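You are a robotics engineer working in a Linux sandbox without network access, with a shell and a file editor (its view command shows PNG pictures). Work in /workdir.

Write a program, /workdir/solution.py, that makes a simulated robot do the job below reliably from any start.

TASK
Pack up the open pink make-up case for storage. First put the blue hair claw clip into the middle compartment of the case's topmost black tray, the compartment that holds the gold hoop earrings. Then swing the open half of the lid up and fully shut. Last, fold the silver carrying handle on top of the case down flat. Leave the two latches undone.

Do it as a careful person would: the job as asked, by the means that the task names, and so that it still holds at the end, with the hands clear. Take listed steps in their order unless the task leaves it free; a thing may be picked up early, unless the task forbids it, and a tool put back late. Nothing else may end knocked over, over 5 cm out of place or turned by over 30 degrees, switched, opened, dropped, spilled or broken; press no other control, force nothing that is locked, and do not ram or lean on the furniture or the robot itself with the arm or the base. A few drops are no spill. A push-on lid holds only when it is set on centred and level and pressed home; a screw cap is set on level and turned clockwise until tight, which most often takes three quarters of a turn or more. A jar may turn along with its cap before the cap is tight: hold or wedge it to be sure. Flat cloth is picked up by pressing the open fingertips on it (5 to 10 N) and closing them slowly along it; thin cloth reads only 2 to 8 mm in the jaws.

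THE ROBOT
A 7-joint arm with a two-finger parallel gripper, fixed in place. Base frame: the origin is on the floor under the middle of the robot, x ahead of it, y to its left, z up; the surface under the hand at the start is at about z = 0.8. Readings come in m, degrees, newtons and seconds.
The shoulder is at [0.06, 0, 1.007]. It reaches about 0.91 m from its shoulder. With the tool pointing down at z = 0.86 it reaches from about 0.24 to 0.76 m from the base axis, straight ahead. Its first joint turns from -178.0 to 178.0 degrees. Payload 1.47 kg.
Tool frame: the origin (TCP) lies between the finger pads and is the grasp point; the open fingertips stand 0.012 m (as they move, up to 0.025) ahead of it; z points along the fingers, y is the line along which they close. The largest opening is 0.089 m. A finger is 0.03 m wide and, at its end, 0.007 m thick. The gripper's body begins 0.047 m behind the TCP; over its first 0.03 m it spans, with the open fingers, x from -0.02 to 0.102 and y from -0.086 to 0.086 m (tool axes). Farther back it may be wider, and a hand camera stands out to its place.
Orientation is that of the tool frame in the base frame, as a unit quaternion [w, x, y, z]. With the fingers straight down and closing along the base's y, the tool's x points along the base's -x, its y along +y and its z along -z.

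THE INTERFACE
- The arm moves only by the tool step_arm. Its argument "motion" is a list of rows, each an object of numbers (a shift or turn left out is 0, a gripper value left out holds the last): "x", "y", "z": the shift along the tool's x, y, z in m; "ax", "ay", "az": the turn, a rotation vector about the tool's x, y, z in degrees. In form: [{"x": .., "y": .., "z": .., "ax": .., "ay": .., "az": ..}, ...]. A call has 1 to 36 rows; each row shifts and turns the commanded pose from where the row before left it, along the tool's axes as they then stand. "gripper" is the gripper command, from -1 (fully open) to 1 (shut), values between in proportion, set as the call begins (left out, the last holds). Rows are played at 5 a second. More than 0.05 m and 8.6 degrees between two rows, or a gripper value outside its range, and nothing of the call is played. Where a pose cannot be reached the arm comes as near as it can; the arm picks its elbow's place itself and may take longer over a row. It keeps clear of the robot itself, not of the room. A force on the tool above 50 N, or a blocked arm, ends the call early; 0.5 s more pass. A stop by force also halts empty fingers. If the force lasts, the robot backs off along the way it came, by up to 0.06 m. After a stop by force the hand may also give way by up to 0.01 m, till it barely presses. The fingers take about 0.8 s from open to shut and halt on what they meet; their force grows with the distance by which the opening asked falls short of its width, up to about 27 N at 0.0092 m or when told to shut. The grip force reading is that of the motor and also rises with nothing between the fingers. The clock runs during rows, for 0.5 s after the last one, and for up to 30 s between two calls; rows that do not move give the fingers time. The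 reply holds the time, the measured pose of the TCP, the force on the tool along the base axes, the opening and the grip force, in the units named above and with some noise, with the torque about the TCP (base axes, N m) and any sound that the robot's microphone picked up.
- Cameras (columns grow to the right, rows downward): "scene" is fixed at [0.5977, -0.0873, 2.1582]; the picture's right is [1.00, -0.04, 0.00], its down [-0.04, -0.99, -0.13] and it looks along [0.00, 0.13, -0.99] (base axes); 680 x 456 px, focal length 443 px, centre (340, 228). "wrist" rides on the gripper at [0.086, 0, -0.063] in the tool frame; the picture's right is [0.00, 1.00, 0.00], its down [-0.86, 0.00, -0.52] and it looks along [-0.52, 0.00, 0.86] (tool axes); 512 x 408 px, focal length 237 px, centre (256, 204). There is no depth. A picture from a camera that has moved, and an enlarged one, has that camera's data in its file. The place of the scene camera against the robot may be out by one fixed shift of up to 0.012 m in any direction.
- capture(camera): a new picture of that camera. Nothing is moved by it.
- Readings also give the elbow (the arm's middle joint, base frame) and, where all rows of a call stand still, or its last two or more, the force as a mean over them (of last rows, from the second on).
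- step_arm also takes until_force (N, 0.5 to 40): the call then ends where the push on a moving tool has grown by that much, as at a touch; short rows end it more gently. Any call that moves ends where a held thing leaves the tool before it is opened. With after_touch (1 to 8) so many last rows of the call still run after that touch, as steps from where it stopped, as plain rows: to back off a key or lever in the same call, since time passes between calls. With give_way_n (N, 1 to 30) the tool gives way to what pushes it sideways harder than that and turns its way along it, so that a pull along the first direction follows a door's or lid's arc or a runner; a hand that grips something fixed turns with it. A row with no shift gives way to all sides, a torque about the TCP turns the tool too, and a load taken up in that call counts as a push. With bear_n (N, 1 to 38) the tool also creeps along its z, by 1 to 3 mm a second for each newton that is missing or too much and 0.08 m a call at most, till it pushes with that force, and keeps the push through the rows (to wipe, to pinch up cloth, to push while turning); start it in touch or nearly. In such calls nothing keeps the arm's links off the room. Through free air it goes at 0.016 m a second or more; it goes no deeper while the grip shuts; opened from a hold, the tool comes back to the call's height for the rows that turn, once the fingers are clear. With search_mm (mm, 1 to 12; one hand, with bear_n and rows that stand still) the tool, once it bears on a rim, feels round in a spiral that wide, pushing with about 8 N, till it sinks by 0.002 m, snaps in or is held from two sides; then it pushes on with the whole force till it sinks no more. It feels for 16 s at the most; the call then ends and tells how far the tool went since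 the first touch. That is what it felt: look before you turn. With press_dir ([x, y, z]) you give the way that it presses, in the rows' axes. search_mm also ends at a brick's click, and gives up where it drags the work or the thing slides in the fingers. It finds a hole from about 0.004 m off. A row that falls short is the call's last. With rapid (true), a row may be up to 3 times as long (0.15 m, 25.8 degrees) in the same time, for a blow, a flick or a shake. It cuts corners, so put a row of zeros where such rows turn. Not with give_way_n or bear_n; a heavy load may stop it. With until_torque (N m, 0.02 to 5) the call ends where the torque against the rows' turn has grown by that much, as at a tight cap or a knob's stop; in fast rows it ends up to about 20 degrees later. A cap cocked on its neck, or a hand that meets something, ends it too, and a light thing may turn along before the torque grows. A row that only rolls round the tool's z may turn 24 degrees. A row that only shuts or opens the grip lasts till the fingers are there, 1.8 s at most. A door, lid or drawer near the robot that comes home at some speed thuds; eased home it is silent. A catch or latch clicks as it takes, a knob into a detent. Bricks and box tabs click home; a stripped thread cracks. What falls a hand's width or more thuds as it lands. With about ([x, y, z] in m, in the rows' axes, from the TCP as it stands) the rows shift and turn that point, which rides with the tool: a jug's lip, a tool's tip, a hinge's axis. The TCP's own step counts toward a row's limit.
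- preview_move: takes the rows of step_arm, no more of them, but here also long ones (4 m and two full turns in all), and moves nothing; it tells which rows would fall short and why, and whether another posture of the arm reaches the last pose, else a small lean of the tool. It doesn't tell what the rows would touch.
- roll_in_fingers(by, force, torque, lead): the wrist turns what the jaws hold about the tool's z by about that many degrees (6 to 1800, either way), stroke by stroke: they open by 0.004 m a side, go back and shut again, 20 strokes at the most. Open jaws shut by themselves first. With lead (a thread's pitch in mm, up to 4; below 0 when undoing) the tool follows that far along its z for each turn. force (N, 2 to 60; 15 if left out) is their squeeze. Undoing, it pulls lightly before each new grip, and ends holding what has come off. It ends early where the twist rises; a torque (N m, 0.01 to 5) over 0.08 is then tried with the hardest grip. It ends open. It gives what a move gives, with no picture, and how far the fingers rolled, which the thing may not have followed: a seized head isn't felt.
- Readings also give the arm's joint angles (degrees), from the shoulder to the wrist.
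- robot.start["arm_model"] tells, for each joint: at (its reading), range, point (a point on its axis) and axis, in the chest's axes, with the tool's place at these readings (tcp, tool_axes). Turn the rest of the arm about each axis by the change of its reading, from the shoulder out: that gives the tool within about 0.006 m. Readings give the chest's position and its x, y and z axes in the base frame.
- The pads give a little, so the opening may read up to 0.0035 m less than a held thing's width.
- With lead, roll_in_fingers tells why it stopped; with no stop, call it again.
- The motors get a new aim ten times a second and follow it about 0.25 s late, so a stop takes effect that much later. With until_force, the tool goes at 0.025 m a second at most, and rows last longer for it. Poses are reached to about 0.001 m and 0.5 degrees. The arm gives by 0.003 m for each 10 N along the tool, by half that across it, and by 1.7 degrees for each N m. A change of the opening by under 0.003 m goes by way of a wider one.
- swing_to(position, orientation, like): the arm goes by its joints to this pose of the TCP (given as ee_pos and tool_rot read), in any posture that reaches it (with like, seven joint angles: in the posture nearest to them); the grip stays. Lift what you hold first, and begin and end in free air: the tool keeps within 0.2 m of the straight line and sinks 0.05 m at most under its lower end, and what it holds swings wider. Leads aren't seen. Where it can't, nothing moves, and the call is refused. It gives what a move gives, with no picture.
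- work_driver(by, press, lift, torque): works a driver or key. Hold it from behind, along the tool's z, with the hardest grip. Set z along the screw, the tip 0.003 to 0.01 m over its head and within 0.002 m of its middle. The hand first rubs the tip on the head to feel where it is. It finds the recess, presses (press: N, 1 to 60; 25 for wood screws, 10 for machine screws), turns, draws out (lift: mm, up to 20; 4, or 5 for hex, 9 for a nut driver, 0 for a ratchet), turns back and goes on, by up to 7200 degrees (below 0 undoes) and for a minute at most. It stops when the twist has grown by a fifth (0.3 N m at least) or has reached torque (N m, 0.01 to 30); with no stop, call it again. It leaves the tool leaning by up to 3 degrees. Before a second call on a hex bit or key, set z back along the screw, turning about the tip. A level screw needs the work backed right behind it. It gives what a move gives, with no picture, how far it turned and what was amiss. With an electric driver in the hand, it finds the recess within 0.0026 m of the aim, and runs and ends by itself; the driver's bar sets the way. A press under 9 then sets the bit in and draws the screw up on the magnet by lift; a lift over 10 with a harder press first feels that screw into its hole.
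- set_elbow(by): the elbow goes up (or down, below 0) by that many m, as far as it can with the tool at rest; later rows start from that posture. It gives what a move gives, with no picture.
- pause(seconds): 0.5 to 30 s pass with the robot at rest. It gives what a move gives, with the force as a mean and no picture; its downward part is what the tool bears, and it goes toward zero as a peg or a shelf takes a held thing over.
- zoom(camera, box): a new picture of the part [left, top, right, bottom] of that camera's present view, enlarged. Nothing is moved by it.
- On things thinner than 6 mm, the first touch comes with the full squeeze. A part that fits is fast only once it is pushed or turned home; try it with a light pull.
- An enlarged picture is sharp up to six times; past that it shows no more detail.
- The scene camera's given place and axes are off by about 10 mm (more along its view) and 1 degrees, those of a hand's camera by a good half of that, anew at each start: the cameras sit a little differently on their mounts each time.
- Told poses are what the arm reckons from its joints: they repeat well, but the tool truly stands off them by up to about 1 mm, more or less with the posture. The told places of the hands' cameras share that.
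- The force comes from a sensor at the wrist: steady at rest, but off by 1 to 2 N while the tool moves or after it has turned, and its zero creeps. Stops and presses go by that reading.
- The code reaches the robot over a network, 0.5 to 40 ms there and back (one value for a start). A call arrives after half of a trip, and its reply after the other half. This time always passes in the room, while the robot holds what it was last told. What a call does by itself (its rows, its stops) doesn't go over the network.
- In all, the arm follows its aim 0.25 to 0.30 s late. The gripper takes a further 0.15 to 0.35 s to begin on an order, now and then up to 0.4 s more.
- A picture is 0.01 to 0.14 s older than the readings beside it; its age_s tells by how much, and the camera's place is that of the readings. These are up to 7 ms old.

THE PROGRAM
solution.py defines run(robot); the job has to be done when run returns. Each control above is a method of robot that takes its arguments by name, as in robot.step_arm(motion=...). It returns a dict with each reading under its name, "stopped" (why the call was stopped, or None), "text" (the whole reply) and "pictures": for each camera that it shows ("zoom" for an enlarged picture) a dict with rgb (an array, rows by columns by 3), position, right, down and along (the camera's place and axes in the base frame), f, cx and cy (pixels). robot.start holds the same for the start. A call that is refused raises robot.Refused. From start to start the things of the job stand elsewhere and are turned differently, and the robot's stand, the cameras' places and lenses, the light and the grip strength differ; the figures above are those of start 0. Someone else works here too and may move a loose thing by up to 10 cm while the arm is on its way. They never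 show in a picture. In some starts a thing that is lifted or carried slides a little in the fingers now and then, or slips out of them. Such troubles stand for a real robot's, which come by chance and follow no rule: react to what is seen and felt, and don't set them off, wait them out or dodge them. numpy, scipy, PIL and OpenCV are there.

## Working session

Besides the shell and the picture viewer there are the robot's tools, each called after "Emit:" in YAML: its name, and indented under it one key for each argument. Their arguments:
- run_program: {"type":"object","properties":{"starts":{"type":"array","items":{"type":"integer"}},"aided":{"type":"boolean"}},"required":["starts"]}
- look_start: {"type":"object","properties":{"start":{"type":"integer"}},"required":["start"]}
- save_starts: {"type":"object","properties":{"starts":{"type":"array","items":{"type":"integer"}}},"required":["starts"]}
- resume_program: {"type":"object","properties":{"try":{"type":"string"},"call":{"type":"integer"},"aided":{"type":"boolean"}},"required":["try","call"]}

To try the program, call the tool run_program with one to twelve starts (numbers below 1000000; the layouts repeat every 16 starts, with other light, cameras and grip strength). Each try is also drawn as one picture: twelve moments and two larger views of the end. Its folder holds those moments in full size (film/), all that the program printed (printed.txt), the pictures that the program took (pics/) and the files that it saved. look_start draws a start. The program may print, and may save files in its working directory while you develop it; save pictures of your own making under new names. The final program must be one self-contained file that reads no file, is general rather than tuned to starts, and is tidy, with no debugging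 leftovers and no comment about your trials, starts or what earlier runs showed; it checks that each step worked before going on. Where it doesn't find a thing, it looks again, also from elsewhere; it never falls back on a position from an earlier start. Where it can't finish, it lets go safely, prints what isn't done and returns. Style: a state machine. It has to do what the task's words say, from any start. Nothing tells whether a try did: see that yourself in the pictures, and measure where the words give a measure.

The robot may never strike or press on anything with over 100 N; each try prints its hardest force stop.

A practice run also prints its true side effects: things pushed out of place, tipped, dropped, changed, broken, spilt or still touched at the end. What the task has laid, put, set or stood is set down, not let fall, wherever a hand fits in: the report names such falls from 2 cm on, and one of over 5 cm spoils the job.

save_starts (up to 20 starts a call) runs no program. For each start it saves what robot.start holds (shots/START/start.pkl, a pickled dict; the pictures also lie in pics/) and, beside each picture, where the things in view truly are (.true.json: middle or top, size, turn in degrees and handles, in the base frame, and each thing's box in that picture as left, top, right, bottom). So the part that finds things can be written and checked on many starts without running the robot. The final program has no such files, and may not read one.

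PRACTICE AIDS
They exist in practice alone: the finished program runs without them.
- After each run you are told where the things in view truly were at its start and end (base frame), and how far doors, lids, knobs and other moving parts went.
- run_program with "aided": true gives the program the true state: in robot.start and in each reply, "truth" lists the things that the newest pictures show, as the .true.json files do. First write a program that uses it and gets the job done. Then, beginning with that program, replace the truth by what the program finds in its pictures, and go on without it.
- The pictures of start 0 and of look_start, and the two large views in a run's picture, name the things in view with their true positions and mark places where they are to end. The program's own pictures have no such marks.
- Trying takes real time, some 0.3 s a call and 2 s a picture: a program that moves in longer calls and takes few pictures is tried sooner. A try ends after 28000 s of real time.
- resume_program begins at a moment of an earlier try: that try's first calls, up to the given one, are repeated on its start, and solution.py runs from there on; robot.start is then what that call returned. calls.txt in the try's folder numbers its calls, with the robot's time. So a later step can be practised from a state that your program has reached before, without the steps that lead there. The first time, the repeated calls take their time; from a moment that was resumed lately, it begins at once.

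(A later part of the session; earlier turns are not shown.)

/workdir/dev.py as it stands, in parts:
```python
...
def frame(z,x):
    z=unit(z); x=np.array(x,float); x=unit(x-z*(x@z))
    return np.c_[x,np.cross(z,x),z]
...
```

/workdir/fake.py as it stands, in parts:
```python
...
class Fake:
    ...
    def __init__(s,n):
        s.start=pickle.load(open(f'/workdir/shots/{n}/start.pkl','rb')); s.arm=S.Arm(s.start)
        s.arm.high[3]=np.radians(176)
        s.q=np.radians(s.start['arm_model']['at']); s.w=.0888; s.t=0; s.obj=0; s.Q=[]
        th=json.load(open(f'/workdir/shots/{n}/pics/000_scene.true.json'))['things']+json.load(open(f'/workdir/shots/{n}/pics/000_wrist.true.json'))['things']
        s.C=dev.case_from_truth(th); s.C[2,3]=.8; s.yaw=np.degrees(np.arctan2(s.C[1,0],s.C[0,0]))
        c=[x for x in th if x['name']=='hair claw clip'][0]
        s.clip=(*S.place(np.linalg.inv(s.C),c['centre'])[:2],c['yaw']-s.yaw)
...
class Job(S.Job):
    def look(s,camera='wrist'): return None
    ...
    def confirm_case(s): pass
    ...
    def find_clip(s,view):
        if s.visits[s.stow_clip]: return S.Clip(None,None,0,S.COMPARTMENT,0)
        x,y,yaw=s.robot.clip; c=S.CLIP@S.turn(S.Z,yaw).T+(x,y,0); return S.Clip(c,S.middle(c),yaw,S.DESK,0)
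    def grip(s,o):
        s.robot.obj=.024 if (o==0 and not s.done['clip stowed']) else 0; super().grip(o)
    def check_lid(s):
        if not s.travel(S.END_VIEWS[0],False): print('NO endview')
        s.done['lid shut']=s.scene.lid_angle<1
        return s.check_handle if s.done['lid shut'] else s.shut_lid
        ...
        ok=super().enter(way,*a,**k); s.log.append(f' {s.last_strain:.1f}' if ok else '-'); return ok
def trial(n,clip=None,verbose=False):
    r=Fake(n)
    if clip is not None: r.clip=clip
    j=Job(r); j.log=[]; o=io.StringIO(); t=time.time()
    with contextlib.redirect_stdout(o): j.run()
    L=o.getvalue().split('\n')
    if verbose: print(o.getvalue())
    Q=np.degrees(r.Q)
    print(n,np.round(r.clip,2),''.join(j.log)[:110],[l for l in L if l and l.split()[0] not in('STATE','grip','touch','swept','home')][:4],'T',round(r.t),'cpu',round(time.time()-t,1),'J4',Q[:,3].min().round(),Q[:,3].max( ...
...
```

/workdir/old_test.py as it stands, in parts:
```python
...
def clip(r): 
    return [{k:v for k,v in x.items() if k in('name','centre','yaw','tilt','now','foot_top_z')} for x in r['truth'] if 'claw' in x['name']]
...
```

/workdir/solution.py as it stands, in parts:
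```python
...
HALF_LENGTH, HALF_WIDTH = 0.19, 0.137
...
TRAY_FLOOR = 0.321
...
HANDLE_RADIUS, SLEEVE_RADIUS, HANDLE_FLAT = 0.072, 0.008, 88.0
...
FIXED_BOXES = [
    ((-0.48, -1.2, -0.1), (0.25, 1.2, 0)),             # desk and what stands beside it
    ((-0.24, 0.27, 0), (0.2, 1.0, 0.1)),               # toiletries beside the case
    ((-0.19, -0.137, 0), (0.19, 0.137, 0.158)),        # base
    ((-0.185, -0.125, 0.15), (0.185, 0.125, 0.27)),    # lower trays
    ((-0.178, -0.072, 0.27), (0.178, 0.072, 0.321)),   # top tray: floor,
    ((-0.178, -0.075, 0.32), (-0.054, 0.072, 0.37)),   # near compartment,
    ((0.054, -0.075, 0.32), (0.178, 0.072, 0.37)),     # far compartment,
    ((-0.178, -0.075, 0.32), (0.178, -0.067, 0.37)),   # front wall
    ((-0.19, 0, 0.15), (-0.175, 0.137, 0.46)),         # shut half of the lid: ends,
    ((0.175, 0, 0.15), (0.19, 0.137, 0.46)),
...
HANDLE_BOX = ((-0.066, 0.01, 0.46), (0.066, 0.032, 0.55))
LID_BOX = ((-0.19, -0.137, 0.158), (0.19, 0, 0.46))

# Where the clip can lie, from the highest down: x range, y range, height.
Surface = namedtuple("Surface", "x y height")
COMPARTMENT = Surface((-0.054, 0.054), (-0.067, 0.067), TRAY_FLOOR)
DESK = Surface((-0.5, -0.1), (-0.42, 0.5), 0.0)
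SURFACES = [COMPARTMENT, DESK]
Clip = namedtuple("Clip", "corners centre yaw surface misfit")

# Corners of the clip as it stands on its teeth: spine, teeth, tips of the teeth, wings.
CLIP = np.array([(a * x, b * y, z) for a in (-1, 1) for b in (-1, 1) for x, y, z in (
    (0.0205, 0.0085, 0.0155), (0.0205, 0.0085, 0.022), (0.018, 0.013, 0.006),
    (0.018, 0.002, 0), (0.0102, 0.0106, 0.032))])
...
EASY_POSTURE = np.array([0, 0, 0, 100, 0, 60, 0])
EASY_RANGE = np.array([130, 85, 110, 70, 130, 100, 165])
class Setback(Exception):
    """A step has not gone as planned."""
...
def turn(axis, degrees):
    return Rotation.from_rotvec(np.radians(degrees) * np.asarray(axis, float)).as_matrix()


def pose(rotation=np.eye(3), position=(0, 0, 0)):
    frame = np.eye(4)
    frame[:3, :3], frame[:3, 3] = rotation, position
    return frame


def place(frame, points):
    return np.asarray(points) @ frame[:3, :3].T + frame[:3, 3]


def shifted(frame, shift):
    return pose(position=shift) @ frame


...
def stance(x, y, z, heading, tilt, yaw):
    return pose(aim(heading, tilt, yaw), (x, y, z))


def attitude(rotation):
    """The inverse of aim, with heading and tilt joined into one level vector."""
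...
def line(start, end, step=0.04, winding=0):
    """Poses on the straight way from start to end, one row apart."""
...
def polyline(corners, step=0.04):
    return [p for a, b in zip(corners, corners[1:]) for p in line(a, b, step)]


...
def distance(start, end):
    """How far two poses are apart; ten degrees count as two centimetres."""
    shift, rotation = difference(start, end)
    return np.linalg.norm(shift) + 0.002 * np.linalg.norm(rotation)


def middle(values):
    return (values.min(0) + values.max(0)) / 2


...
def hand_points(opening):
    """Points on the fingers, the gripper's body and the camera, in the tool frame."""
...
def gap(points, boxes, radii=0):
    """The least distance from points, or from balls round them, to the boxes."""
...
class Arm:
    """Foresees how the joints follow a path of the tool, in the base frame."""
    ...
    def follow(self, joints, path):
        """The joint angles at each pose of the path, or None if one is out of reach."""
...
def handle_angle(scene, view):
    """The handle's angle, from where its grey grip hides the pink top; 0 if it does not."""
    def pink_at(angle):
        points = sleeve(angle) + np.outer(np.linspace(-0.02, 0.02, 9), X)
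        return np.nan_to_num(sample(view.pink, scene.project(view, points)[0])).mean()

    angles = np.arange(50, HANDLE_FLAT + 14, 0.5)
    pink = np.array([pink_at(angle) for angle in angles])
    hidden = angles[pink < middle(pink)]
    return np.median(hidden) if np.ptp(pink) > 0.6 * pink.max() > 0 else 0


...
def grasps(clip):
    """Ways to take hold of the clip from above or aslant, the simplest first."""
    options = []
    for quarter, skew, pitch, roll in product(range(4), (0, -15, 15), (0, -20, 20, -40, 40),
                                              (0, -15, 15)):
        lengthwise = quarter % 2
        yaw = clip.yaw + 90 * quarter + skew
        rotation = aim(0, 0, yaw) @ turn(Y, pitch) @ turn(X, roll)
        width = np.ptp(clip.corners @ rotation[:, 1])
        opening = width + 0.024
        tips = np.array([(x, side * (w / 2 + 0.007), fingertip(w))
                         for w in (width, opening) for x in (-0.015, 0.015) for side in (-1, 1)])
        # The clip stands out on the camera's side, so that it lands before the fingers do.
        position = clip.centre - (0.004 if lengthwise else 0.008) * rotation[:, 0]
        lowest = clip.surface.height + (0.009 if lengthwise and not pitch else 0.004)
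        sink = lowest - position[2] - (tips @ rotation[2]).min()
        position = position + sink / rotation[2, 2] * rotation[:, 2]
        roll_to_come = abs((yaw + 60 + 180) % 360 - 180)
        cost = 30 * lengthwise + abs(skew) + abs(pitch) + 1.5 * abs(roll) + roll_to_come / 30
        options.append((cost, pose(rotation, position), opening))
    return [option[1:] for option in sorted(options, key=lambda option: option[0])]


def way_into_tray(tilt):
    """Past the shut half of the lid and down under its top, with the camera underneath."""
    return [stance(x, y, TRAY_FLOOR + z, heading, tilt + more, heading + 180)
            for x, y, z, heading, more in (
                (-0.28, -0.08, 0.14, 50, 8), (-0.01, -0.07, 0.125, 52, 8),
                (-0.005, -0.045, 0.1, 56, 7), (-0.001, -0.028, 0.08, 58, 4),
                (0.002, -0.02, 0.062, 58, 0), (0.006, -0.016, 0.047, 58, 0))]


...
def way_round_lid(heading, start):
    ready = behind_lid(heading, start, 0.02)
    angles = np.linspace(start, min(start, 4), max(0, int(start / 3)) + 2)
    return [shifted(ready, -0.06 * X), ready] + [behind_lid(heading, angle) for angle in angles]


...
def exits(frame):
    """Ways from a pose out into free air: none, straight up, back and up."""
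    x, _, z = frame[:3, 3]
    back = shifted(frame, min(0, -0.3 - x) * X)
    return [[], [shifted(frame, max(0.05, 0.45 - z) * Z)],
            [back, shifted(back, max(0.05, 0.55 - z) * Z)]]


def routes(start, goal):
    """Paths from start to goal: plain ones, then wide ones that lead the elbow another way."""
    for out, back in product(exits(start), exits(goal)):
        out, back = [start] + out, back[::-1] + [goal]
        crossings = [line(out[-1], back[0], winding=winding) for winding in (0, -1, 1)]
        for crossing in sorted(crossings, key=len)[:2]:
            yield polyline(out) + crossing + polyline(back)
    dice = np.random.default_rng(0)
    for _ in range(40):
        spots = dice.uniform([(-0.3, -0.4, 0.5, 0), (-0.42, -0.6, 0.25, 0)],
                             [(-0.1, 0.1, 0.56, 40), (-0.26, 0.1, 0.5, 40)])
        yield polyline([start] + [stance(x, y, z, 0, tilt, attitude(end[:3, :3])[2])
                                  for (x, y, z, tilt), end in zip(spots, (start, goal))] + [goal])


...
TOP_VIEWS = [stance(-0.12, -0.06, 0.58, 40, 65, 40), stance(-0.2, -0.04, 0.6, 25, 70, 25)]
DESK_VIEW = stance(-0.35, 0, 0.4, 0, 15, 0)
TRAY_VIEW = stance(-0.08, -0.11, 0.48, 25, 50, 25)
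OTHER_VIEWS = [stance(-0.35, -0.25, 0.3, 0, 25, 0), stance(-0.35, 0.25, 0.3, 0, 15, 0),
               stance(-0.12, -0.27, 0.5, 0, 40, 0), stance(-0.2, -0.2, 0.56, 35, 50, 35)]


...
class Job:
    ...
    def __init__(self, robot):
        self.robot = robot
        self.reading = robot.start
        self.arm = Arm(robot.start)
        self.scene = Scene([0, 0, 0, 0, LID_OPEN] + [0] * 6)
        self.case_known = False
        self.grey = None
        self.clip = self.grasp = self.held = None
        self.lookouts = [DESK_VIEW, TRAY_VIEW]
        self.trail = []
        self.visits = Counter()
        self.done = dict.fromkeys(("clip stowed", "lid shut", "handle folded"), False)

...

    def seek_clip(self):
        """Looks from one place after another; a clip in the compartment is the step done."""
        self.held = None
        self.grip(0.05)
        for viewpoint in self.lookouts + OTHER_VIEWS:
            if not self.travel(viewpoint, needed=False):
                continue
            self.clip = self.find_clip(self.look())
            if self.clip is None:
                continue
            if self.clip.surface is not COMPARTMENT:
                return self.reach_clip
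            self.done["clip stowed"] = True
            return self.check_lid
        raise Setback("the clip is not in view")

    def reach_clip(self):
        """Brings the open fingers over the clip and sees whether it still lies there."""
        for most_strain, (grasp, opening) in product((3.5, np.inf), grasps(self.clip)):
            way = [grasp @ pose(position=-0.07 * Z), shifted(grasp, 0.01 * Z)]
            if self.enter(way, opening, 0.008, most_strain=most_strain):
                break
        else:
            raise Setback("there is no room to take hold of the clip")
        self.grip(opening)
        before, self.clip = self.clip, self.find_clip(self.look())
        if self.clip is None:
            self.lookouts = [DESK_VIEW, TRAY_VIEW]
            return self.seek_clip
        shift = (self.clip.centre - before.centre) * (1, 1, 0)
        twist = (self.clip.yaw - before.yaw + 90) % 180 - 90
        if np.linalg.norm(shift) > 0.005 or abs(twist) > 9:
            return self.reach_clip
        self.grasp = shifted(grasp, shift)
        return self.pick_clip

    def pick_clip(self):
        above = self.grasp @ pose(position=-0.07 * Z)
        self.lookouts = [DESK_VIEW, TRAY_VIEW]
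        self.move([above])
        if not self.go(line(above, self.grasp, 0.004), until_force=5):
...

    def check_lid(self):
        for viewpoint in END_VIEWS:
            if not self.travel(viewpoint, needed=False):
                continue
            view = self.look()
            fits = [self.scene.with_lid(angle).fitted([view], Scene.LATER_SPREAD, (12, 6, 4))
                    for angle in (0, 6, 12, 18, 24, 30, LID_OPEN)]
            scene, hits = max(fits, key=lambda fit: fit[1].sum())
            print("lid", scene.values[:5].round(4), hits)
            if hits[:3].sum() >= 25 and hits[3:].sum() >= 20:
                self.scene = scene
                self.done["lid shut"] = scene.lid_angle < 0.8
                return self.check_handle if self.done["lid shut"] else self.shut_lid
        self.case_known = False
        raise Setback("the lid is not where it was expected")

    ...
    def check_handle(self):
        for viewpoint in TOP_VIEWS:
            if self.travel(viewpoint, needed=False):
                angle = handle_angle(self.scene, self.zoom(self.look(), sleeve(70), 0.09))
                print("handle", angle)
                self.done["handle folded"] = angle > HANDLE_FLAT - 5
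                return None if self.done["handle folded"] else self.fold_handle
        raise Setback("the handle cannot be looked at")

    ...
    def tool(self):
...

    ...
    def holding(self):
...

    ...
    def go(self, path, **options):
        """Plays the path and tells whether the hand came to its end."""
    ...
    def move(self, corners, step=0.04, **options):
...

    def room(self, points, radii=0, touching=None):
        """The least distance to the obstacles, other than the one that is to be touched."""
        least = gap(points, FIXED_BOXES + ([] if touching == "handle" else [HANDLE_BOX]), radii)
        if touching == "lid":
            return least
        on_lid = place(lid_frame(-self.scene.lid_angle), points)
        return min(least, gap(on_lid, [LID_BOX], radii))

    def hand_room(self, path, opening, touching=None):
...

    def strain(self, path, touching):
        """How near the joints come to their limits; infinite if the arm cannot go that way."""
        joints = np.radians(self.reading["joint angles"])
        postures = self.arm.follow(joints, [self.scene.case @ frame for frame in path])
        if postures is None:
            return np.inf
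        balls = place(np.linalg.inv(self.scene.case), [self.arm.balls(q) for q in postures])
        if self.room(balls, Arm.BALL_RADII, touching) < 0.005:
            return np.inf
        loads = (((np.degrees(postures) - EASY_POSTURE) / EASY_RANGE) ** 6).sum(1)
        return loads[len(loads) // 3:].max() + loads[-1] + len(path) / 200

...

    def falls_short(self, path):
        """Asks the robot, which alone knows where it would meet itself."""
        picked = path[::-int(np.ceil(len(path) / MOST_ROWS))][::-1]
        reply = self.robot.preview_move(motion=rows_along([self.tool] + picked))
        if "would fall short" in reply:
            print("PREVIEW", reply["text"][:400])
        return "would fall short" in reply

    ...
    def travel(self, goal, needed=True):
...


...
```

```bash
cd /workdir && python3 - <<'E'
s=open('solution.py').read()
def rep(a,b,n=1):
    global s
    assert s.count(a)==n,(a,s.count(a))
    s=s.replace(a,b)
rep('''    ((-0.48, -1.2, -0.1), (0.25, 1.2, 0)),             # desk and what stands beside it
    ((-0.24, 0.27, 0), (0.2, 1.0, 0.1)),               # toiletries beside the case
    ((-0.19, -0.137, 0), (0.19, 0.137, 0.158)),        # base
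    ((-0.185, -0.125, 0.15), (0.185, 0.125, 0.27)),    # lower trays
    ((-0.178, -0.072, 0.27), (0.178, 0.072, 0.321)),   # top tray: floor,
    ((-0.178, -0.075, 0.32), (-0.054, 0.072, 0.37)),   # near compartment,
    ((0.054, -0.075, 0.32), (0.178, 0.072, 0.37)),     # far compartment,
    ((-0.178, -0.075, 0.32), (0.178, -0.067, 0.37)),   # front wall
''','''    ((-0.45, -1.2, -0.1), (0.27, 1.2, 0)),             # desk
    ((-0.24, 0.27, 0), (0.2, 1.0, 0.1)),               # toiletries on one side of the case,
    ((-0.2, -1.2, 0), (0.27, -0.46, 0.15)),            # and on the other
    ((0.01, -1.2, 0.55), (0.27, -0.26, 0.68)),         # shelf
    ((-0.19, -0.137, 0), (0.19, 0.137, 0.158)),        # base
    ((-0.185, -0.125, 0.15), (0.185, 0.125, 0.255)),   # side trays: contents,
    ((-0.185, -0.125, 0.25), (0.185, -0.12, 0.27)),    # front wall,
    ((-0.185, -0.125, 0.25), (-0.175, 0.125, 0.27)),   # near wall
    ((-0.178, -0.072, 0.27), (0.178, 0.072, 0.321)),   # top tray: floor,
    ((-0.178, -0.075, 0.32), (-0.054, 0.072, 0.343)),  # contents of the outer compartments,
    ((0.054, -0.075, 0.32), (0.178, 0.072, 0.335)),
    ((-0.178, -0.075, 0.32), (0.178, -0.067, 0.37)),   # front wall,
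    *[((x - 0.003, -0.07, 0.32), (x + 0.003, 0.07, 0.37))  # cross walls
      for x in (-0.176, -0.057, 0.057, 0.176)],
''')
rep('''LID_BOX = ((-0.19, -0.137, 0.158), (0.19, 0, 0.46))
''','''LID_BOXES = [                                          # the open half, placed as if shut
    ((-0.19, -0.137, 0.158), (0.19, -0.132, 0.46)), ((-0.19, -0.137, 0.452), (0.19, 0, 0.46)),
    ((-0.19, -0.137, 0.158), (-0.182, 0, 0.46)), ((0.182, -0.137, 0.158), (0.19, 0, 0.46))]
''')
rep('''COMPARTMENT = Surface((-0.054, 0.054), (-0.067, 0.067), TRAY_FLOOR)
DESK = Surface((-0.5, -0.1), (-0.42, 0.5), 0.0)
SURFACES = [COMPARTMENT, DESK]
''','''COMPARTMENT = Surface((-0.05, 0.05), (-0.065, 0.067), TRAY_FLOOR)
SURFACES = [
    Surface((-0.175, -0.062), (-0.065, 0.067), 0.343),  # on the boxes in the near compartment
    Surface((0.062, 0.175), (-0.065, 0.067), 0.335),    # far compartment
    COMPARTMENT,
    Surface((-0.18, 0.18), (-0.125, -0.05), 0.25),      # side tray
    Surface((-0.185, 0.185), (-0.44, -0.14), 0.158),    # inside the open lid
    Surface((-0.45, -0.1), (-0.465, 0.6), 0.0),         # desk
    Surface((-0.8, -0.44), (-0.5, 0.2), -0.057)]        # the robot's mounting plate
''')
rep('''    angles = np.arange(50, HANDLE_FLAT + 14, 0.5)
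''','''    angles = np.arange(HANDLE_FLAT - 22, HANDLE_FLAT + 14, 0.5)
''')
rep('''    for quarter, skew, pitch, roll in product(range(4), (0, -15, 15), (0, -20, 20, -40, 40),
                                              (0, -15, 15)):
''','''    for quarter, skew, pitch, roll in product(range(4), range(-30, 31, 15), range(-60, 61, 20),
                                              range(-30, 31, 15)):
''')
rep('''        cost = 30 * lengthwise + abs(skew) + abs(pitch) + 1.5 * abs(roll) + roll_to_come / 30
        options.append((cost, pose(rotation, position), opening))
    return [option[1:] for option in sorted(options, key=lambda option: option[0])]


def way_into_tray(tilt):
    """Past the shut half of the lid and down under its top, with the camera underneath."""
    return [stance(x, y, TRAY_FLOOR + z, heading, tilt + more, heading + 180)
            for x, y, z, heading, more in (
                (-0.28, -0.08, 0.14, 50, 8), (-0.01, -0.07, 0.125, 52, 8),
                (-0.005, -0.045, 0.1, 56, 7), (-0.001, -0.028, 0.08, 58, 4),
                (0.002, -0.02, 0.062, 58, 0), (0.006, -0.016, 0.047, 58, 0))]
''','''        cost = (30 * lengthwise + skew ** 2 / 15 + abs(pitch) + roll ** 2 / 10
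                + roll_to_come / 30)
        options.append(Grasp(pose(rotation, position), opening, cost))
    return sorted(options, key=lambda grasp: grasp.cost)


def way_to_grasp(frame):
    return [frame @ pose(position=-0.07 * Z), shifted(frame, 0.008 * Z)]


def way_to_tray(start, tilt):
    """From low on the desk up the case's near end, or else from over the open lid."""
    if start[0, 3] > -HALF_LENGTH:
        return [stance(-0.08, -0.15, 0.45, 50, tilt, 230)]
    return [stance(-0.26, -0.055, 0.08, 50, 0, 230), stance(-0.255, -0.055, 0.38, 50, tilt, 230),
            stance(-0.22, -0.052, 0.428, 50, tilt + 8, 230)]


def way_into_tray(tilt):
    """Down under the top of the shut half of the lid, with the camera underneath."""
    return [stance(x, y, TRAY_FLOOR + z, heading, tilt + more, heading + 180)
            for x, y, z, heading, more in (
                (-0.01, -0.052, 0.107, 54, 8), (-0.001, -0.028, 0.08, 58, 4),
                (0.002, -0.02, 0.062, 58, 0), (0.006, -0.016, 0.047, 58, 0))]
''')
rep('''Clip = namedtuple("Clip", "corners centre yaw surface misfit")
''','''Clip = namedtuple("Clip", "corners centre yaw surface misfit")
Grasp = namedtuple("Grasp", "frame opening cost")
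''')
rep('''    """Ways from a pose out into free air: none, straight up, back and up."""
    x, _, z = frame[:3, 3]
    back = shifted(frame, min(0, -0.3 - x) * X)
    return [[], [shifted(frame, max(0.05, 0.45 - z) * Z)],
            [back, shifted(back, max(0.05, 0.55 - z) * Z)]]
''','''    """Ways from a pose out into free air: none, back, straight up, back and up."""
    x, _, z = frame[:3, 3]
    back = shifted(frame, min(0, -0.32 - x) * X)
    return [[], [back], [shifted(frame, max(0.05, 0.45 - z) * Z)],
            [back, shifted(back, max(0.05, 0.55 - z) * Z)]]
''')
rep('''    for out, back in product(exits(start), exits(goal)):
        out, back''','''    pairs = product(exits(start), exits(goal))
    for out, back in sorted(pairs, key=lambda pair: max(p[2, 3] for p in [start, goal] + pair[0] + pair[1])):
        out, back''')
rep('''DESK_VIEW = stance(-0.35, 0, 0.4, 0, 15, 0)
TRAY_VIEW = stance(-0.08, -0.11, 0.48, 25, 50, 25)
OTHER_VIEWS = [stance(-0.35, -0.25, 0.3, 0, 25, 0), stance(-0.35, 0.25, 0.3, 0, 15, 0),
               stance(-0.12, -0.27, 0.5, 0, 40, 0), stance(-0.2, -0.2, 0.56, 35, 50, 35)]
''','''LOOKOUTS = [stance(-0.35, 0, 0.4, 0, 15, 0), stance(-0.08, -0.11, 0.48, 25, 50, 25),
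            stance(-0.35, -0.25, 0.3, 0, 25, 0), stance(-0.35, 0.25, 0.3, 0, 15, 0),
            stance(-0.14, -0.28, 0.46, 0, 35, 0), stance(-0.2, -0.09, 0.5, 20, 40, 20)]
''')
rep('''        self.lookouts = [DESK_VIEW, TRAY_VIEW]
        self.trail = []
''','''        self.trail = []
''')
a=s.index('    def seek_clip(self):'); b=s.index('    def check_lid(self):')
s=s[:a]+'''    def seek_clip(self):
        """Looks from one place after another; a clip in the compartment is the step done."""
        self.held = None
        self.grip(0.05)
        here = self.tool[:2, 3]
        for viewpoint in sorted(LOOKOUTS, key=lambda spot: np.linalg.norm(spot[:2, 3] - here)):
            if not self.travel(viewpoint, needed=False):
                continue
            self.clip = self.find_clip(self.look())
            if self.clip is None:
                continue
            if self.clip.surface is not COMPARTMENT:
                return self.reach_clip
            self.done["clip stowed"] = True
            return self.check_lid
        raise Setback("the clip is not in view")

    def reach_clip(self):
        """Brings the open fingers over the clip and sees whether it still lies there."""
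        for grasp in self.usable_grasps():
            if self.enter(way_to_grasp(grasp.frame), grasp.opening, 0.003):
                break
        else:
            raise Setback("there is no room to take hold of the clip")
        print("grasp", round(grasp.cost), attitude(grasp.frame[:3, :3]).round(), round(grasp.opening, 3))
        self.grip(grasp.opening)
        before, self.clip = self.clip, self.find_clip(self.look())
        if self.clip is None or self.clip.surface is COMPARTMENT:
            return self.seek_clip
        shift = self.clip.centre - before.centre
        twist = (self.clip.yaw - before.yaw + 90) % 180 - 90
        if np.linalg.norm(shift) > 0.006 or abs(twist) > 9:
            return self.reach_clip
        self.grasp = shifted(grasp.frame, shift * (1, 1, 0))
        return self.pick_clip

    def pick_clip(self):
        above = way_to_grasp(self.grasp)[0]
        self.move([above])
        if not self.go(line(above, self.grasp, 0.004), until_force=5):
            if distance(self.tool, self.grasp) > 0.008:
                raise Setback("the fingers met something on the way down")
            self.move([self.tool @ pose(position=-0.003 * Z)])
        self.grip(0)
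        self.held = place(np.linalg.inv(self.tool), self.clip.corners)
        print("grip", self.opening)
        if not self.holding():
            self.grip(0.05)
            raise Setback("the fingers closed on nothing")
        self.trail = [above]
        self.move([above], 0.015)
        self.trail = []
        if not self.holding():
            raise Setback("the clip slipped out")
        return self.stow_clip

    def stow_clip(self):
        """Lowers the clip into the middle compartment till it touches, and lets go."""
        for tilt in (41, 44, 47, 50):
            carry, way = way_to_tray(self.tool, tilt), way_into_tray(tilt)
            if self.enter(carry + way, self.opening, 0.003):
                break
        else:
            raise Setback("the tray is out of reach")
        self.confirm_case()
        self.cross(polyline(carry + way[:1]))
        self.move(way[1:-1], 0.01, until_force=6)
        lowest = (np.vstack([hand_points(round(self.opening, 3)), self.held]) @ way[-1][2, :3]).min()
        touch = shifted(way[-1], (TRAY_FLOOR - lowest - way[-1][2, 3]) * Z)
        self.go(polyline([self.tool, way[-1], shifted(way[-1], -0.022 * Z)], 0.0015), until_force=2.5)
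        print("touch", (self.tool[:3, 3] - touch[:3, 3]).round(4), bool(self.reading["stopped"]), self.reading["force"])
        if not self.holding():
            raise Setback("the clip slipped out")
        if self.tool[2, 3] > touch[2, 3] + 0.018:
            raise Setback("the hand met something above the tray's floor")
        self.grip(self.opening + 0.012)
        self.held = None
        self.move(way[-2::-1], 0.01)
        self.move([shifted(way[0], (0, -0.04, 0.02))], 0.02)
        self.trail = []
        return self.seek_clip

'''+s[b:]
rep('scene.lid_angle < 0.8','scene.lid_angle < 1.2')
rep('angle > HANDLE_FLAT - 5','angle > HANDLE_FLAT - 8')
rep('gap(on_lid, [LID_BOX], radii)','gap(on_lid, LID_BOXES, radii)')
a=s.index('    def strain(self, path, touching):'); b=s.index('    def falls_short(self, path):')
s=s[:a]+'''    def postures(self, path):
        joints = np.radians(self.reading["joint angles"])
        return self.arm.follow(joints, [self.scene.case @ frame for frame in path])

    def strain(self, postures, touching=None):
        """How near the joints come to their limits; infinite if the arm cannot go that way."""
        if not postures:
            return np.inf
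        balls = place(np.linalg.inv(self.scene.case), [self.arm.balls(q) for q in postures])
        if self.room(balls, Arm.BALL_RADII, touching) < 0.005:
            return np.inf
        loads = (((np.degrees(postures) - EASY_POSTURE) / EASY_RANGE) ** 6).sum(1)
        return loads[len(loads) // 3:].max() + loads[-1] + len(postures) / 200

    def usable_grasps(self, most=12):
        """Simple grasps that the arm can reach, those with room and little strain first."""
        usable = []
        for grasp in grasps(self.clip):
            way = way_to_grasp(grasp.frame)
            if self.hand_room(way[1:], grasp.opening) < 0.003:
                continue
            room = self.hand_room(polyline(way, 0.01), grasp.opening)
            if room < 0.003:
                continue
            arrivals = [self.postures(path[::3] + way) for path in crossings(self.tool, way[0])]
            strain = min(self.strain(postures and postures[-2:]) for postures in arrivals)
            if strain < np.inf:
                cost = grasp.cost + 5 * strain + 5000 * max(0, 0.01 - room)
                usable.append(grasp._replace(cost=cost))
            if len(usable) == most:
                break
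        return sorted(usable, key=lambda grasp: grasp.cost)

    def route(self, goal, opening, onward, touching):
        """An easy and free path to the goal from which the arm can go onward, or None."""
        wanted = min(0.025, self.hand_room([self.tool, goal], opening) - 0.003)
        best, least = None, np.inf
        for count, path in enumerate(routes(self.tool, goal)):
            if self.hand_room(path, opening) >= wanted:
                strain = self.strain(self.postures(path + onward), touching)
                if strain < least:
                    best, least = path, strain
            if least < (8 if self.holding() else 1.5 + count / 25):
                break
        self.last_strain = least
        return best

    def cross(self, path):
        """Plays a path through free air, where a stop needs only a short step back."""
        self.trail = []
        arrived = self.go(path + path[-1:])
        self.trail = [] if arrived else self.trail[-2:]
        if not arrived:
            raise Setback(self.reading["stopped"] or "the arm fell short")

    def enter(self, way, opening, margin, touching=None):
        """Goes to the start of the way, if the hand can then follow it with that margin."""
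        onward = polyline(way)
        if self.hand_room(way + polyline(way, 0.01), opening, touching) < margin:
            return False
        path = self.route(way[0], max(opening, self.opening), onward, touching)
        if path is None or self.falls_short(path + onward):
            return False
        self.cross(path)
        return True

'''+s[b:]
a=s.index('def routes(start, goal):'); b=s.index('    dice = np.random')
s=s[:a]+'''def crossings(start, goal):
    """The straight way, with the hand rolling round the short way and the long way."""
    return sorted((line(start, goal, winding=winding) for winding in (0, -1, 1)), key=len)[:2]


def routes(start, goal):
    """Paths from start to goal: plain ones, then wide ones that lead the elbow another way."""
    ends = [([start] + out, back[::-1] + [goal]) for out, back in product(exits(start), exits(goal))]
    for out, back in sorted(ends, key=lambda end: sum(map(distance, sum(end, []), sum(end, [])[1:]))):
        for crossing in crossings(out[-1], back[0]):
            yield polyline(out) + crossing + polyline(back)
'''+s[b:]
open('solution.py','w').write(s)
f=open('fake.py').read()
f=f.replace("c=S.CLIP@S.turn(S.Z,yaw).T+(x,y,0); return S.Clip(c,S.middle(c),yaw,S.DESK,0)","""sf=[u for u in S.SURFACES if u.x[0]<x<u.x[1] and u.y[0]<y<u.y[1]][0]
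        c=S.CLIP@(S.turn(S.Z,yaw)@S.turn(S.X,s.robot.tip)).T; c+=(x,y,sf.height-c[:,2].min()); return S.Clip(c,S.middle(c),yaw,sf,0)""")
f=f.replace("s.t=0; s.obj=0;","s.t=0; s.tip=0; s.obj=0;")
f=f.replace("def trial(n,clip=None,verbose=False):\n    r=Fake(n)","def trial(n,clip=None,verbose=False,tip=0):\n    r=Fake(n); r.tip=tip")
open('fake.py','w').write(f)
E
nproc; python3 fake.py 2>&1 | cut -c1-250
```

```text
2
0 [ -0.26   0.04 -31.  ]  0.3 0.1 0.4 0.1 0.3 1.2 0.3 0.3-- 3.6 0.3 0.1 0.4 5.6 20.4 ['grasp 26 [ 17. -10. 149.] 0.05', 'The case is packed.'] T 148 cpu 15.5 J4 43.0 153.0 max [100.  97. 161. 153.  87. 139. 154.]
1 [ -0.31  -0.24 128.  ]  0.3 0.2 0.4 0.1 0.8 0.8 0.1 0.6-- 2.1 0.8 0.1 0.2 0.1 0.2 ['grasp 4 [ -0.  -0. -52.] 0.05', 'The case is packed.'] T 134 cpu 4.9 J4 53.0 160.0 max [ 78.  83.  97. 160.  66. 137. 145.]
2 [ -0.43   0.16 -79.  ]  0.4 0.2 0.7 0.2 0.9 3.7 0.4 0.4-- 3.3 0.5 0.1 0.2 0.1 0.1 ['grasp 5 [ -0.  -0. -79.] 0.05', 'The case is packed.'] T 137 cpu 5.4 J4 42.0 157.0 max [ 94.  94. 116. 157.  66. 138. 153.]
3 [ -0.3    0.23 140.  ]  0.3 0.1 0.4 0.1 0.2 1.0 0.1 0.5-- 2.7 0.8 0.1 0.1 0.1 0.1 ['grasp 2 [ -0.  -0. -40.] 0.05', 'The case is packed.'] T 134 cpu 4.9 J4 50.0 164.0 max [ 72.  88.  98. 164.  64. 134. 152.]
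4 [ -0.3    0.11 -84.  ]  0.8 0.4 0.4 0.2 0.6 0.6 3.7 1.8-- 1.6 0.3 0.1 0.2 0.1 0.1 ['grasp 3 [ -0.  -0. -84.] 0.05', 'The case is packed.'] T 140 cpu 9.3 J4 35.0 154.0 max [ 61.  85. 122. 154.  81. 133. 147.]
5 [ -0.37  -0.15 149.  ]  0.4 0.2 0.4 0.2 2.4 0.9 0.1 0.5-- 2.1 0.8 0.1 0.2 0.1 0.2 ['grasp 13 [ -0.  -0. -31.] 0.05', 'The case is packed.'] T 136 cpu 7.1 J4 49.0 173.0 max [100.  72. 105. 173.  85. 139. 156.]
6 [ -0.33   0.08 -42.  ]  0.3 0.2 0.2 0.1 0.2 0.7 0.1 0.3-- 2.3 0.3 0.1 0.2 0.2 0.1 ['grasp 1 [ -0.  -0. -42.] 0.05', 'The case is packed.'] T 131 cpu 3.9 J4 59.0 164.0 max [ 78.  94. 102. 164.  79. 137. 140.]
7 [  -0.34   -0.12 -122.  ]  0.6 0.4 0.3 0.2 1.1 0.3 0.2 0.4-- 2.5 0.4 0.1 1.4 0.2 0.1 ['grasp 7 [  -0.    0. -122.] 0.05', 'The case is packed.'] T 133 cpu 4.3 J4 52.0 160.0 max [ 84.  96. 107. 160.  71. 133. 152.]
8 [  -0.44   -0.03 -129.  ]  0.5 0.3 0.5 0.2 0.8 3.0 0.4 0.6-- 3.8 0.6 0.1 0.6 10.0 22.8 ['grasp 27 [-13. -16.  51.] 0.05', 'The case is packed.'] T 148 cpu 15.0 J4 40.0 160.0 max [107.  99. 165. 160.  72. 131. 162.]
9 [  -0.26   -0.07 -163.  ]  0.4 0.3 0.6 0.2 3.3 1.3 0.1 1.0-- 2.5 1.5 0.2 0.1 0.1 0.3 ['grasp 39 [  19.    6. -163.] 0.05', 'The case is packed.'] T 152 cpu 10.0 J4 60.0 167.0 max [100.  83. 100. 167.  89. 139. 148.]
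10 [ -0.33   0.17 -13.  ]  0.4 0.2 0.3 0.1 0.1 0.7 0.3 0.2-- 1.2 0.3 0.1 0.2 0.1 0.2 ['grasp 2 [ -0.  -0. -13.] 0.05', 'The case is packed.'] T 138 cpu 5.4 J4 28.0 140.0 max [ 87.  58.  74. 140. 107. 132. 150.]
11 [ -0.35   0.19 115.  ]  0.3 0.2 0.6 0.2 0.1 1.3 0.1 0.9-- 2.3 1.6 0.2 0.1 0.1 0.3 ['grasp 6 [  0.   0. 115.] 0.05', 'The case is packed.'] T 143 cpu 5.3 J4 51.0 165.0 max [ 72.  81.  93. 165.  66. 134. 150.]
12 [-0.44 -0.02  6.  ]  0.5 0.2 0.9 0.2 2.0 2.4 0.4 0.5--- 8.0 0.9 0.2 1.1 0.2 0.1 ['grasp 12 [ 0. -0.  6.] 0.05', 'The case is packed.'] T 136 cpu 10.9 J4 62.0 169.0 max [109. 111. 116. 169. 129. 142. 166.]
13 [-0.35 -0.21 37.  ]  0.2 0.1 0.4 0.1 1.6 1.3 0.1 0.3-- 3.5 0.8 0.1 0.2 0.1 0.1 ['grasp 11 [ 0. -0. 37.] 0.05', 'The case is packed.'] T 136 cpu 4.1 J4 51.0 171.0 max [ 81.  93. 101. 171.  60. 134. 160.]
14 [ -0.31  -0.11 -15.  ]  0.4 0.3 0.6 0.2 1.9 1.0 0.1 1.0-- 2.8 1.4 0.1 0.1 0.1 0.2 ['grasp 11 [ -0.  -0. -15.] 0.05', 'The case is packed.'] T 137 cpu 4.0 J4 60.0 170.0 max [100.  86. 102. 170.  58. 139. 148.]
15 [ -0.35   0.06 114.  ]  0.4 0.2 0.4 0.2 0.5 0.8 0.1 0.5-- 2.9 0.7 0.1 0.2 0.1 0.1 ['grasp 3 [ -0.  -0. -66.] 0.05', 'The case is packed.'] T 135 cpu 3.4 J4 53.0 158.0 max [100.  91. 104. 158.  63. 139. 148.]
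```

```bash
cd /workdir && python3 - <<'E'
import numpy as np, solution as S
for h in (30,38,20):
    way=S.way_round_lid(h,92); P=np.vstack([S.place(f,S.hand_points(0.0)) for f in way+S.polyline(way,0.01)])
    print(h,[(i,round(S.gap(P,[b]),3)) for i,b in enumerate(S.FIXED_BOXES) if S.gap(P,[b])<0.03])
E
sed -i '/# and on the other$/d; s/# toiletries on one side of the case,/# toiletries beside the case/' solution.py; python3 fake.py 2>&1 | cut -c1-250
```

```text
30 [(2, np.float64(0.001))]
38 [(2, np.float64(-0.003))]
20 [(2, np.float64(0.013))]
0 [ -0.26   0.04 -31.  ]  0.3 0.1 0.4 0.1 0.3 1.2 0.3 0.3 3.4 0.3 0.1 0.3 0.2 0.1 ['grasp 26 [ 17. -10. 149.] 0.05', 'The case is packed.'] T 144 cpu 4.1 J4 54.0 153.0 max [100.  98. 102. 153.  75. 139. 154.]
1 [ -0.31  -0.24 128.  ]  0.3 0.2 0.4 0.1 0.8 0.8 0.1 0.6 2.8 0.7 0.1 0.2 0.1 0.1 ['grasp 4 [ -0.  -0. -52.] 0.05', 'The case is packed.'] T 131 cpu 3.3 J4 72.0 170.0 max [ 78.  96. 103. 170.  58. 137. 145.]
2 [ -0.43   0.16 -79.  ]  0.4 0.2 0.7 0.2 0.9 3.7 0.4 0.4 3.1 0.5 0.1 0.2 0.1 0.1 ['grasp 5 [ -0.  -0. -79.] 0.05', 'The case is packed.'] T 137 cpu 3.5 J4 42.0 157.0 max [ 94.  95. 116. 157.  66. 138. 153.]
3 [ -0.3    0.23 140.  ]  0.3 0.1 0.4 0.1 0.2 1.0 0.1 0.5 1.9 0.8 0.1 0.1 0.1 0.1 ['grasp 2 [ -0.  -0. -40.] 0.05', 'The case is packed.'] T 135 cpu 3.2 J4 50.0 157.0 max [ 72.  78.  98. 157.  64. 134. 152.]
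4 [ -0.3    0.11 -84.  ]  0.8 0.4 0.4 0.2 0.6 0.6 3.7 1.8 1.6 0.3 0.1 0.2 0.1 0.1 ['grasp 3 [ -0.  -0. -84.] 0.05', 'The case is packed.'] T 140 cpu 5.8 J4 35.0 151.0 max [ 61.  82. 122. 151.  81. 133. 147.]
5 [ -0.37  -0.15 149.  ]  0.4 0.2 0.4 0.2 2.4 0.9 0.1 0.5 2.8 0.7 0.1 0.2 0.1 0.1 ['grasp 13 [ -0.  -0. -31.] 0.05', 'The case is packed.'] T 135 cpu 4.6 J4 53.0 173.0 max [100.  92. 102. 173.  62. 139. 148.]
6 [ -0.33   0.08 -42.  ]  0.3 0.2 0.2 0.1 0.2 0.7 0.1 0.3 2.2 0.3 0.1 0.2 0.1 0.1 ['grasp 1 [ -0.  -0. -42.] 0.05', 'The case is packed.'] T 131 cpu 2.3 J4 59.0 160.0 max [ 78.  93. 100. 160.  78. 137. 140.]
7 [  -0.34   -0.12 -122.  ]  0.6 0.4 0.3 0.2 1.1 0.3 0.2 0.4 2.4 0.4 0.1 1.4 0.2 0.1 ['grasp 7 [  -0.    0. -122.] 0.05', 'The case is packed.'] T 133 cpu 2.7 J4 52.0 160.0 max [ 84.  95. 107. 160.  71. 133. 152.]
8 [  -0.44   -0.03 -129.  ]  0.5 0.3 0.5 0.2 0.8 3.0 0.4 0.6 3.8 0.6 0.1 0.6 7.6 24.0 ['grasp 27 [-13. -16.  51.] 0.05', 'The case is packed.'] T 151 cpu 11.0 J4 38.0 160.0 max [ 85. 100. 166. 160.  86. 131. 162.]
9 [  -0.26   -0.07 -163.  ]  0.4 0.3 0.6 0.2 3.3 1.3 0.1 1.0 1.9 1.5 0.2 0.1 0.1 0.3 ['grasp 39 [  19.    6. -163.] 0.05', 'The case is packed.'] T 152 cpu 8.6 J4 60.0 167.0 max [100.  79. 100. 167.  89. 139. 148.]
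10 [ -0.33   0.17 -13.  ]  0.4 0.2 0.3 0.1 0.1 0.7 0.3 0.2 1.1 0.4 0.2 0.2 0.1 0.2 ['grasp 2 [ -0.  -0. -13.] 0.05', 'The case is packed.'] T 138 cpu 5.0 J4 28.0 139.0 max [ 87.  58.  74. 139.  97. 132. 150.]
11 [ -0.35   0.19 115.  ]  0.3 0.2 0.6 0.2 0.1 1.3 0.1 0.9 1.8 1.7 0.2 0.1 0.1 0.3 ['grasp 6 [  0.   0. 115.] 0.05', 'The case is packed.'] T 143 cpu 5.4 J4 51.0 159.0 max [ 72.  82.  97. 159.  68. 134. 150.]
12 [-0.44 -0.02  6.  ]  0.5 0.2 0.9 0.2 2.0 2.4 0.4 0.5--- 8.0 0.9 0.2 1.1 0.2 0.1 ['grasp 12 [ 0. -0.  6.] 0.05', 'The case is packed.'] T 136 cpu 21.2 J4 62.0 169.0 max [109. 111. 116. 169. 129. 142. 166.]
13 [-0.35 -0.21 37.  ]  0.2 0.1 0.4 0.1 1.6 1.3 0.1 0.3 3.0 0.6 0.1 0.2 0.1 0.1 ['grasp 11 [ 0. -0. 37.] 0.05', 'The case is packed.'] T 137 cpu 5.0 J4 43.0 168.0 max [ 81.  89. 105. 168.  59. 134. 160.]
14 [ -0.31  -0.11 -15.  ]  0.4 0.3 0.6 0.2 1.9 1.0 0.1 1.0 2.1 1.5 0.2 0.1 0.1 0.3 ['grasp 11 [ -0.  -0. -15.] 0.05', 'The case is packed.'] T 137 cpu 5.5 J4 60.0 170.0 max [100.  79. 100. 170.  62. 139. 148.]
15 [ -0.35   0.06 114.  ]  0.4 0.2 0.4 0.2 0.5 0.8 0.1 0.5 2.6 0.7 0.1 0.2 0.1 0.1 ['grasp 3 [ -0.  -0. -66.] 0.05', 'The case is packed.'] T 135 cpu 4.4 J4 53.0 158.0 max [100.  89. 102. 158.  63. 139. 148.]
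```

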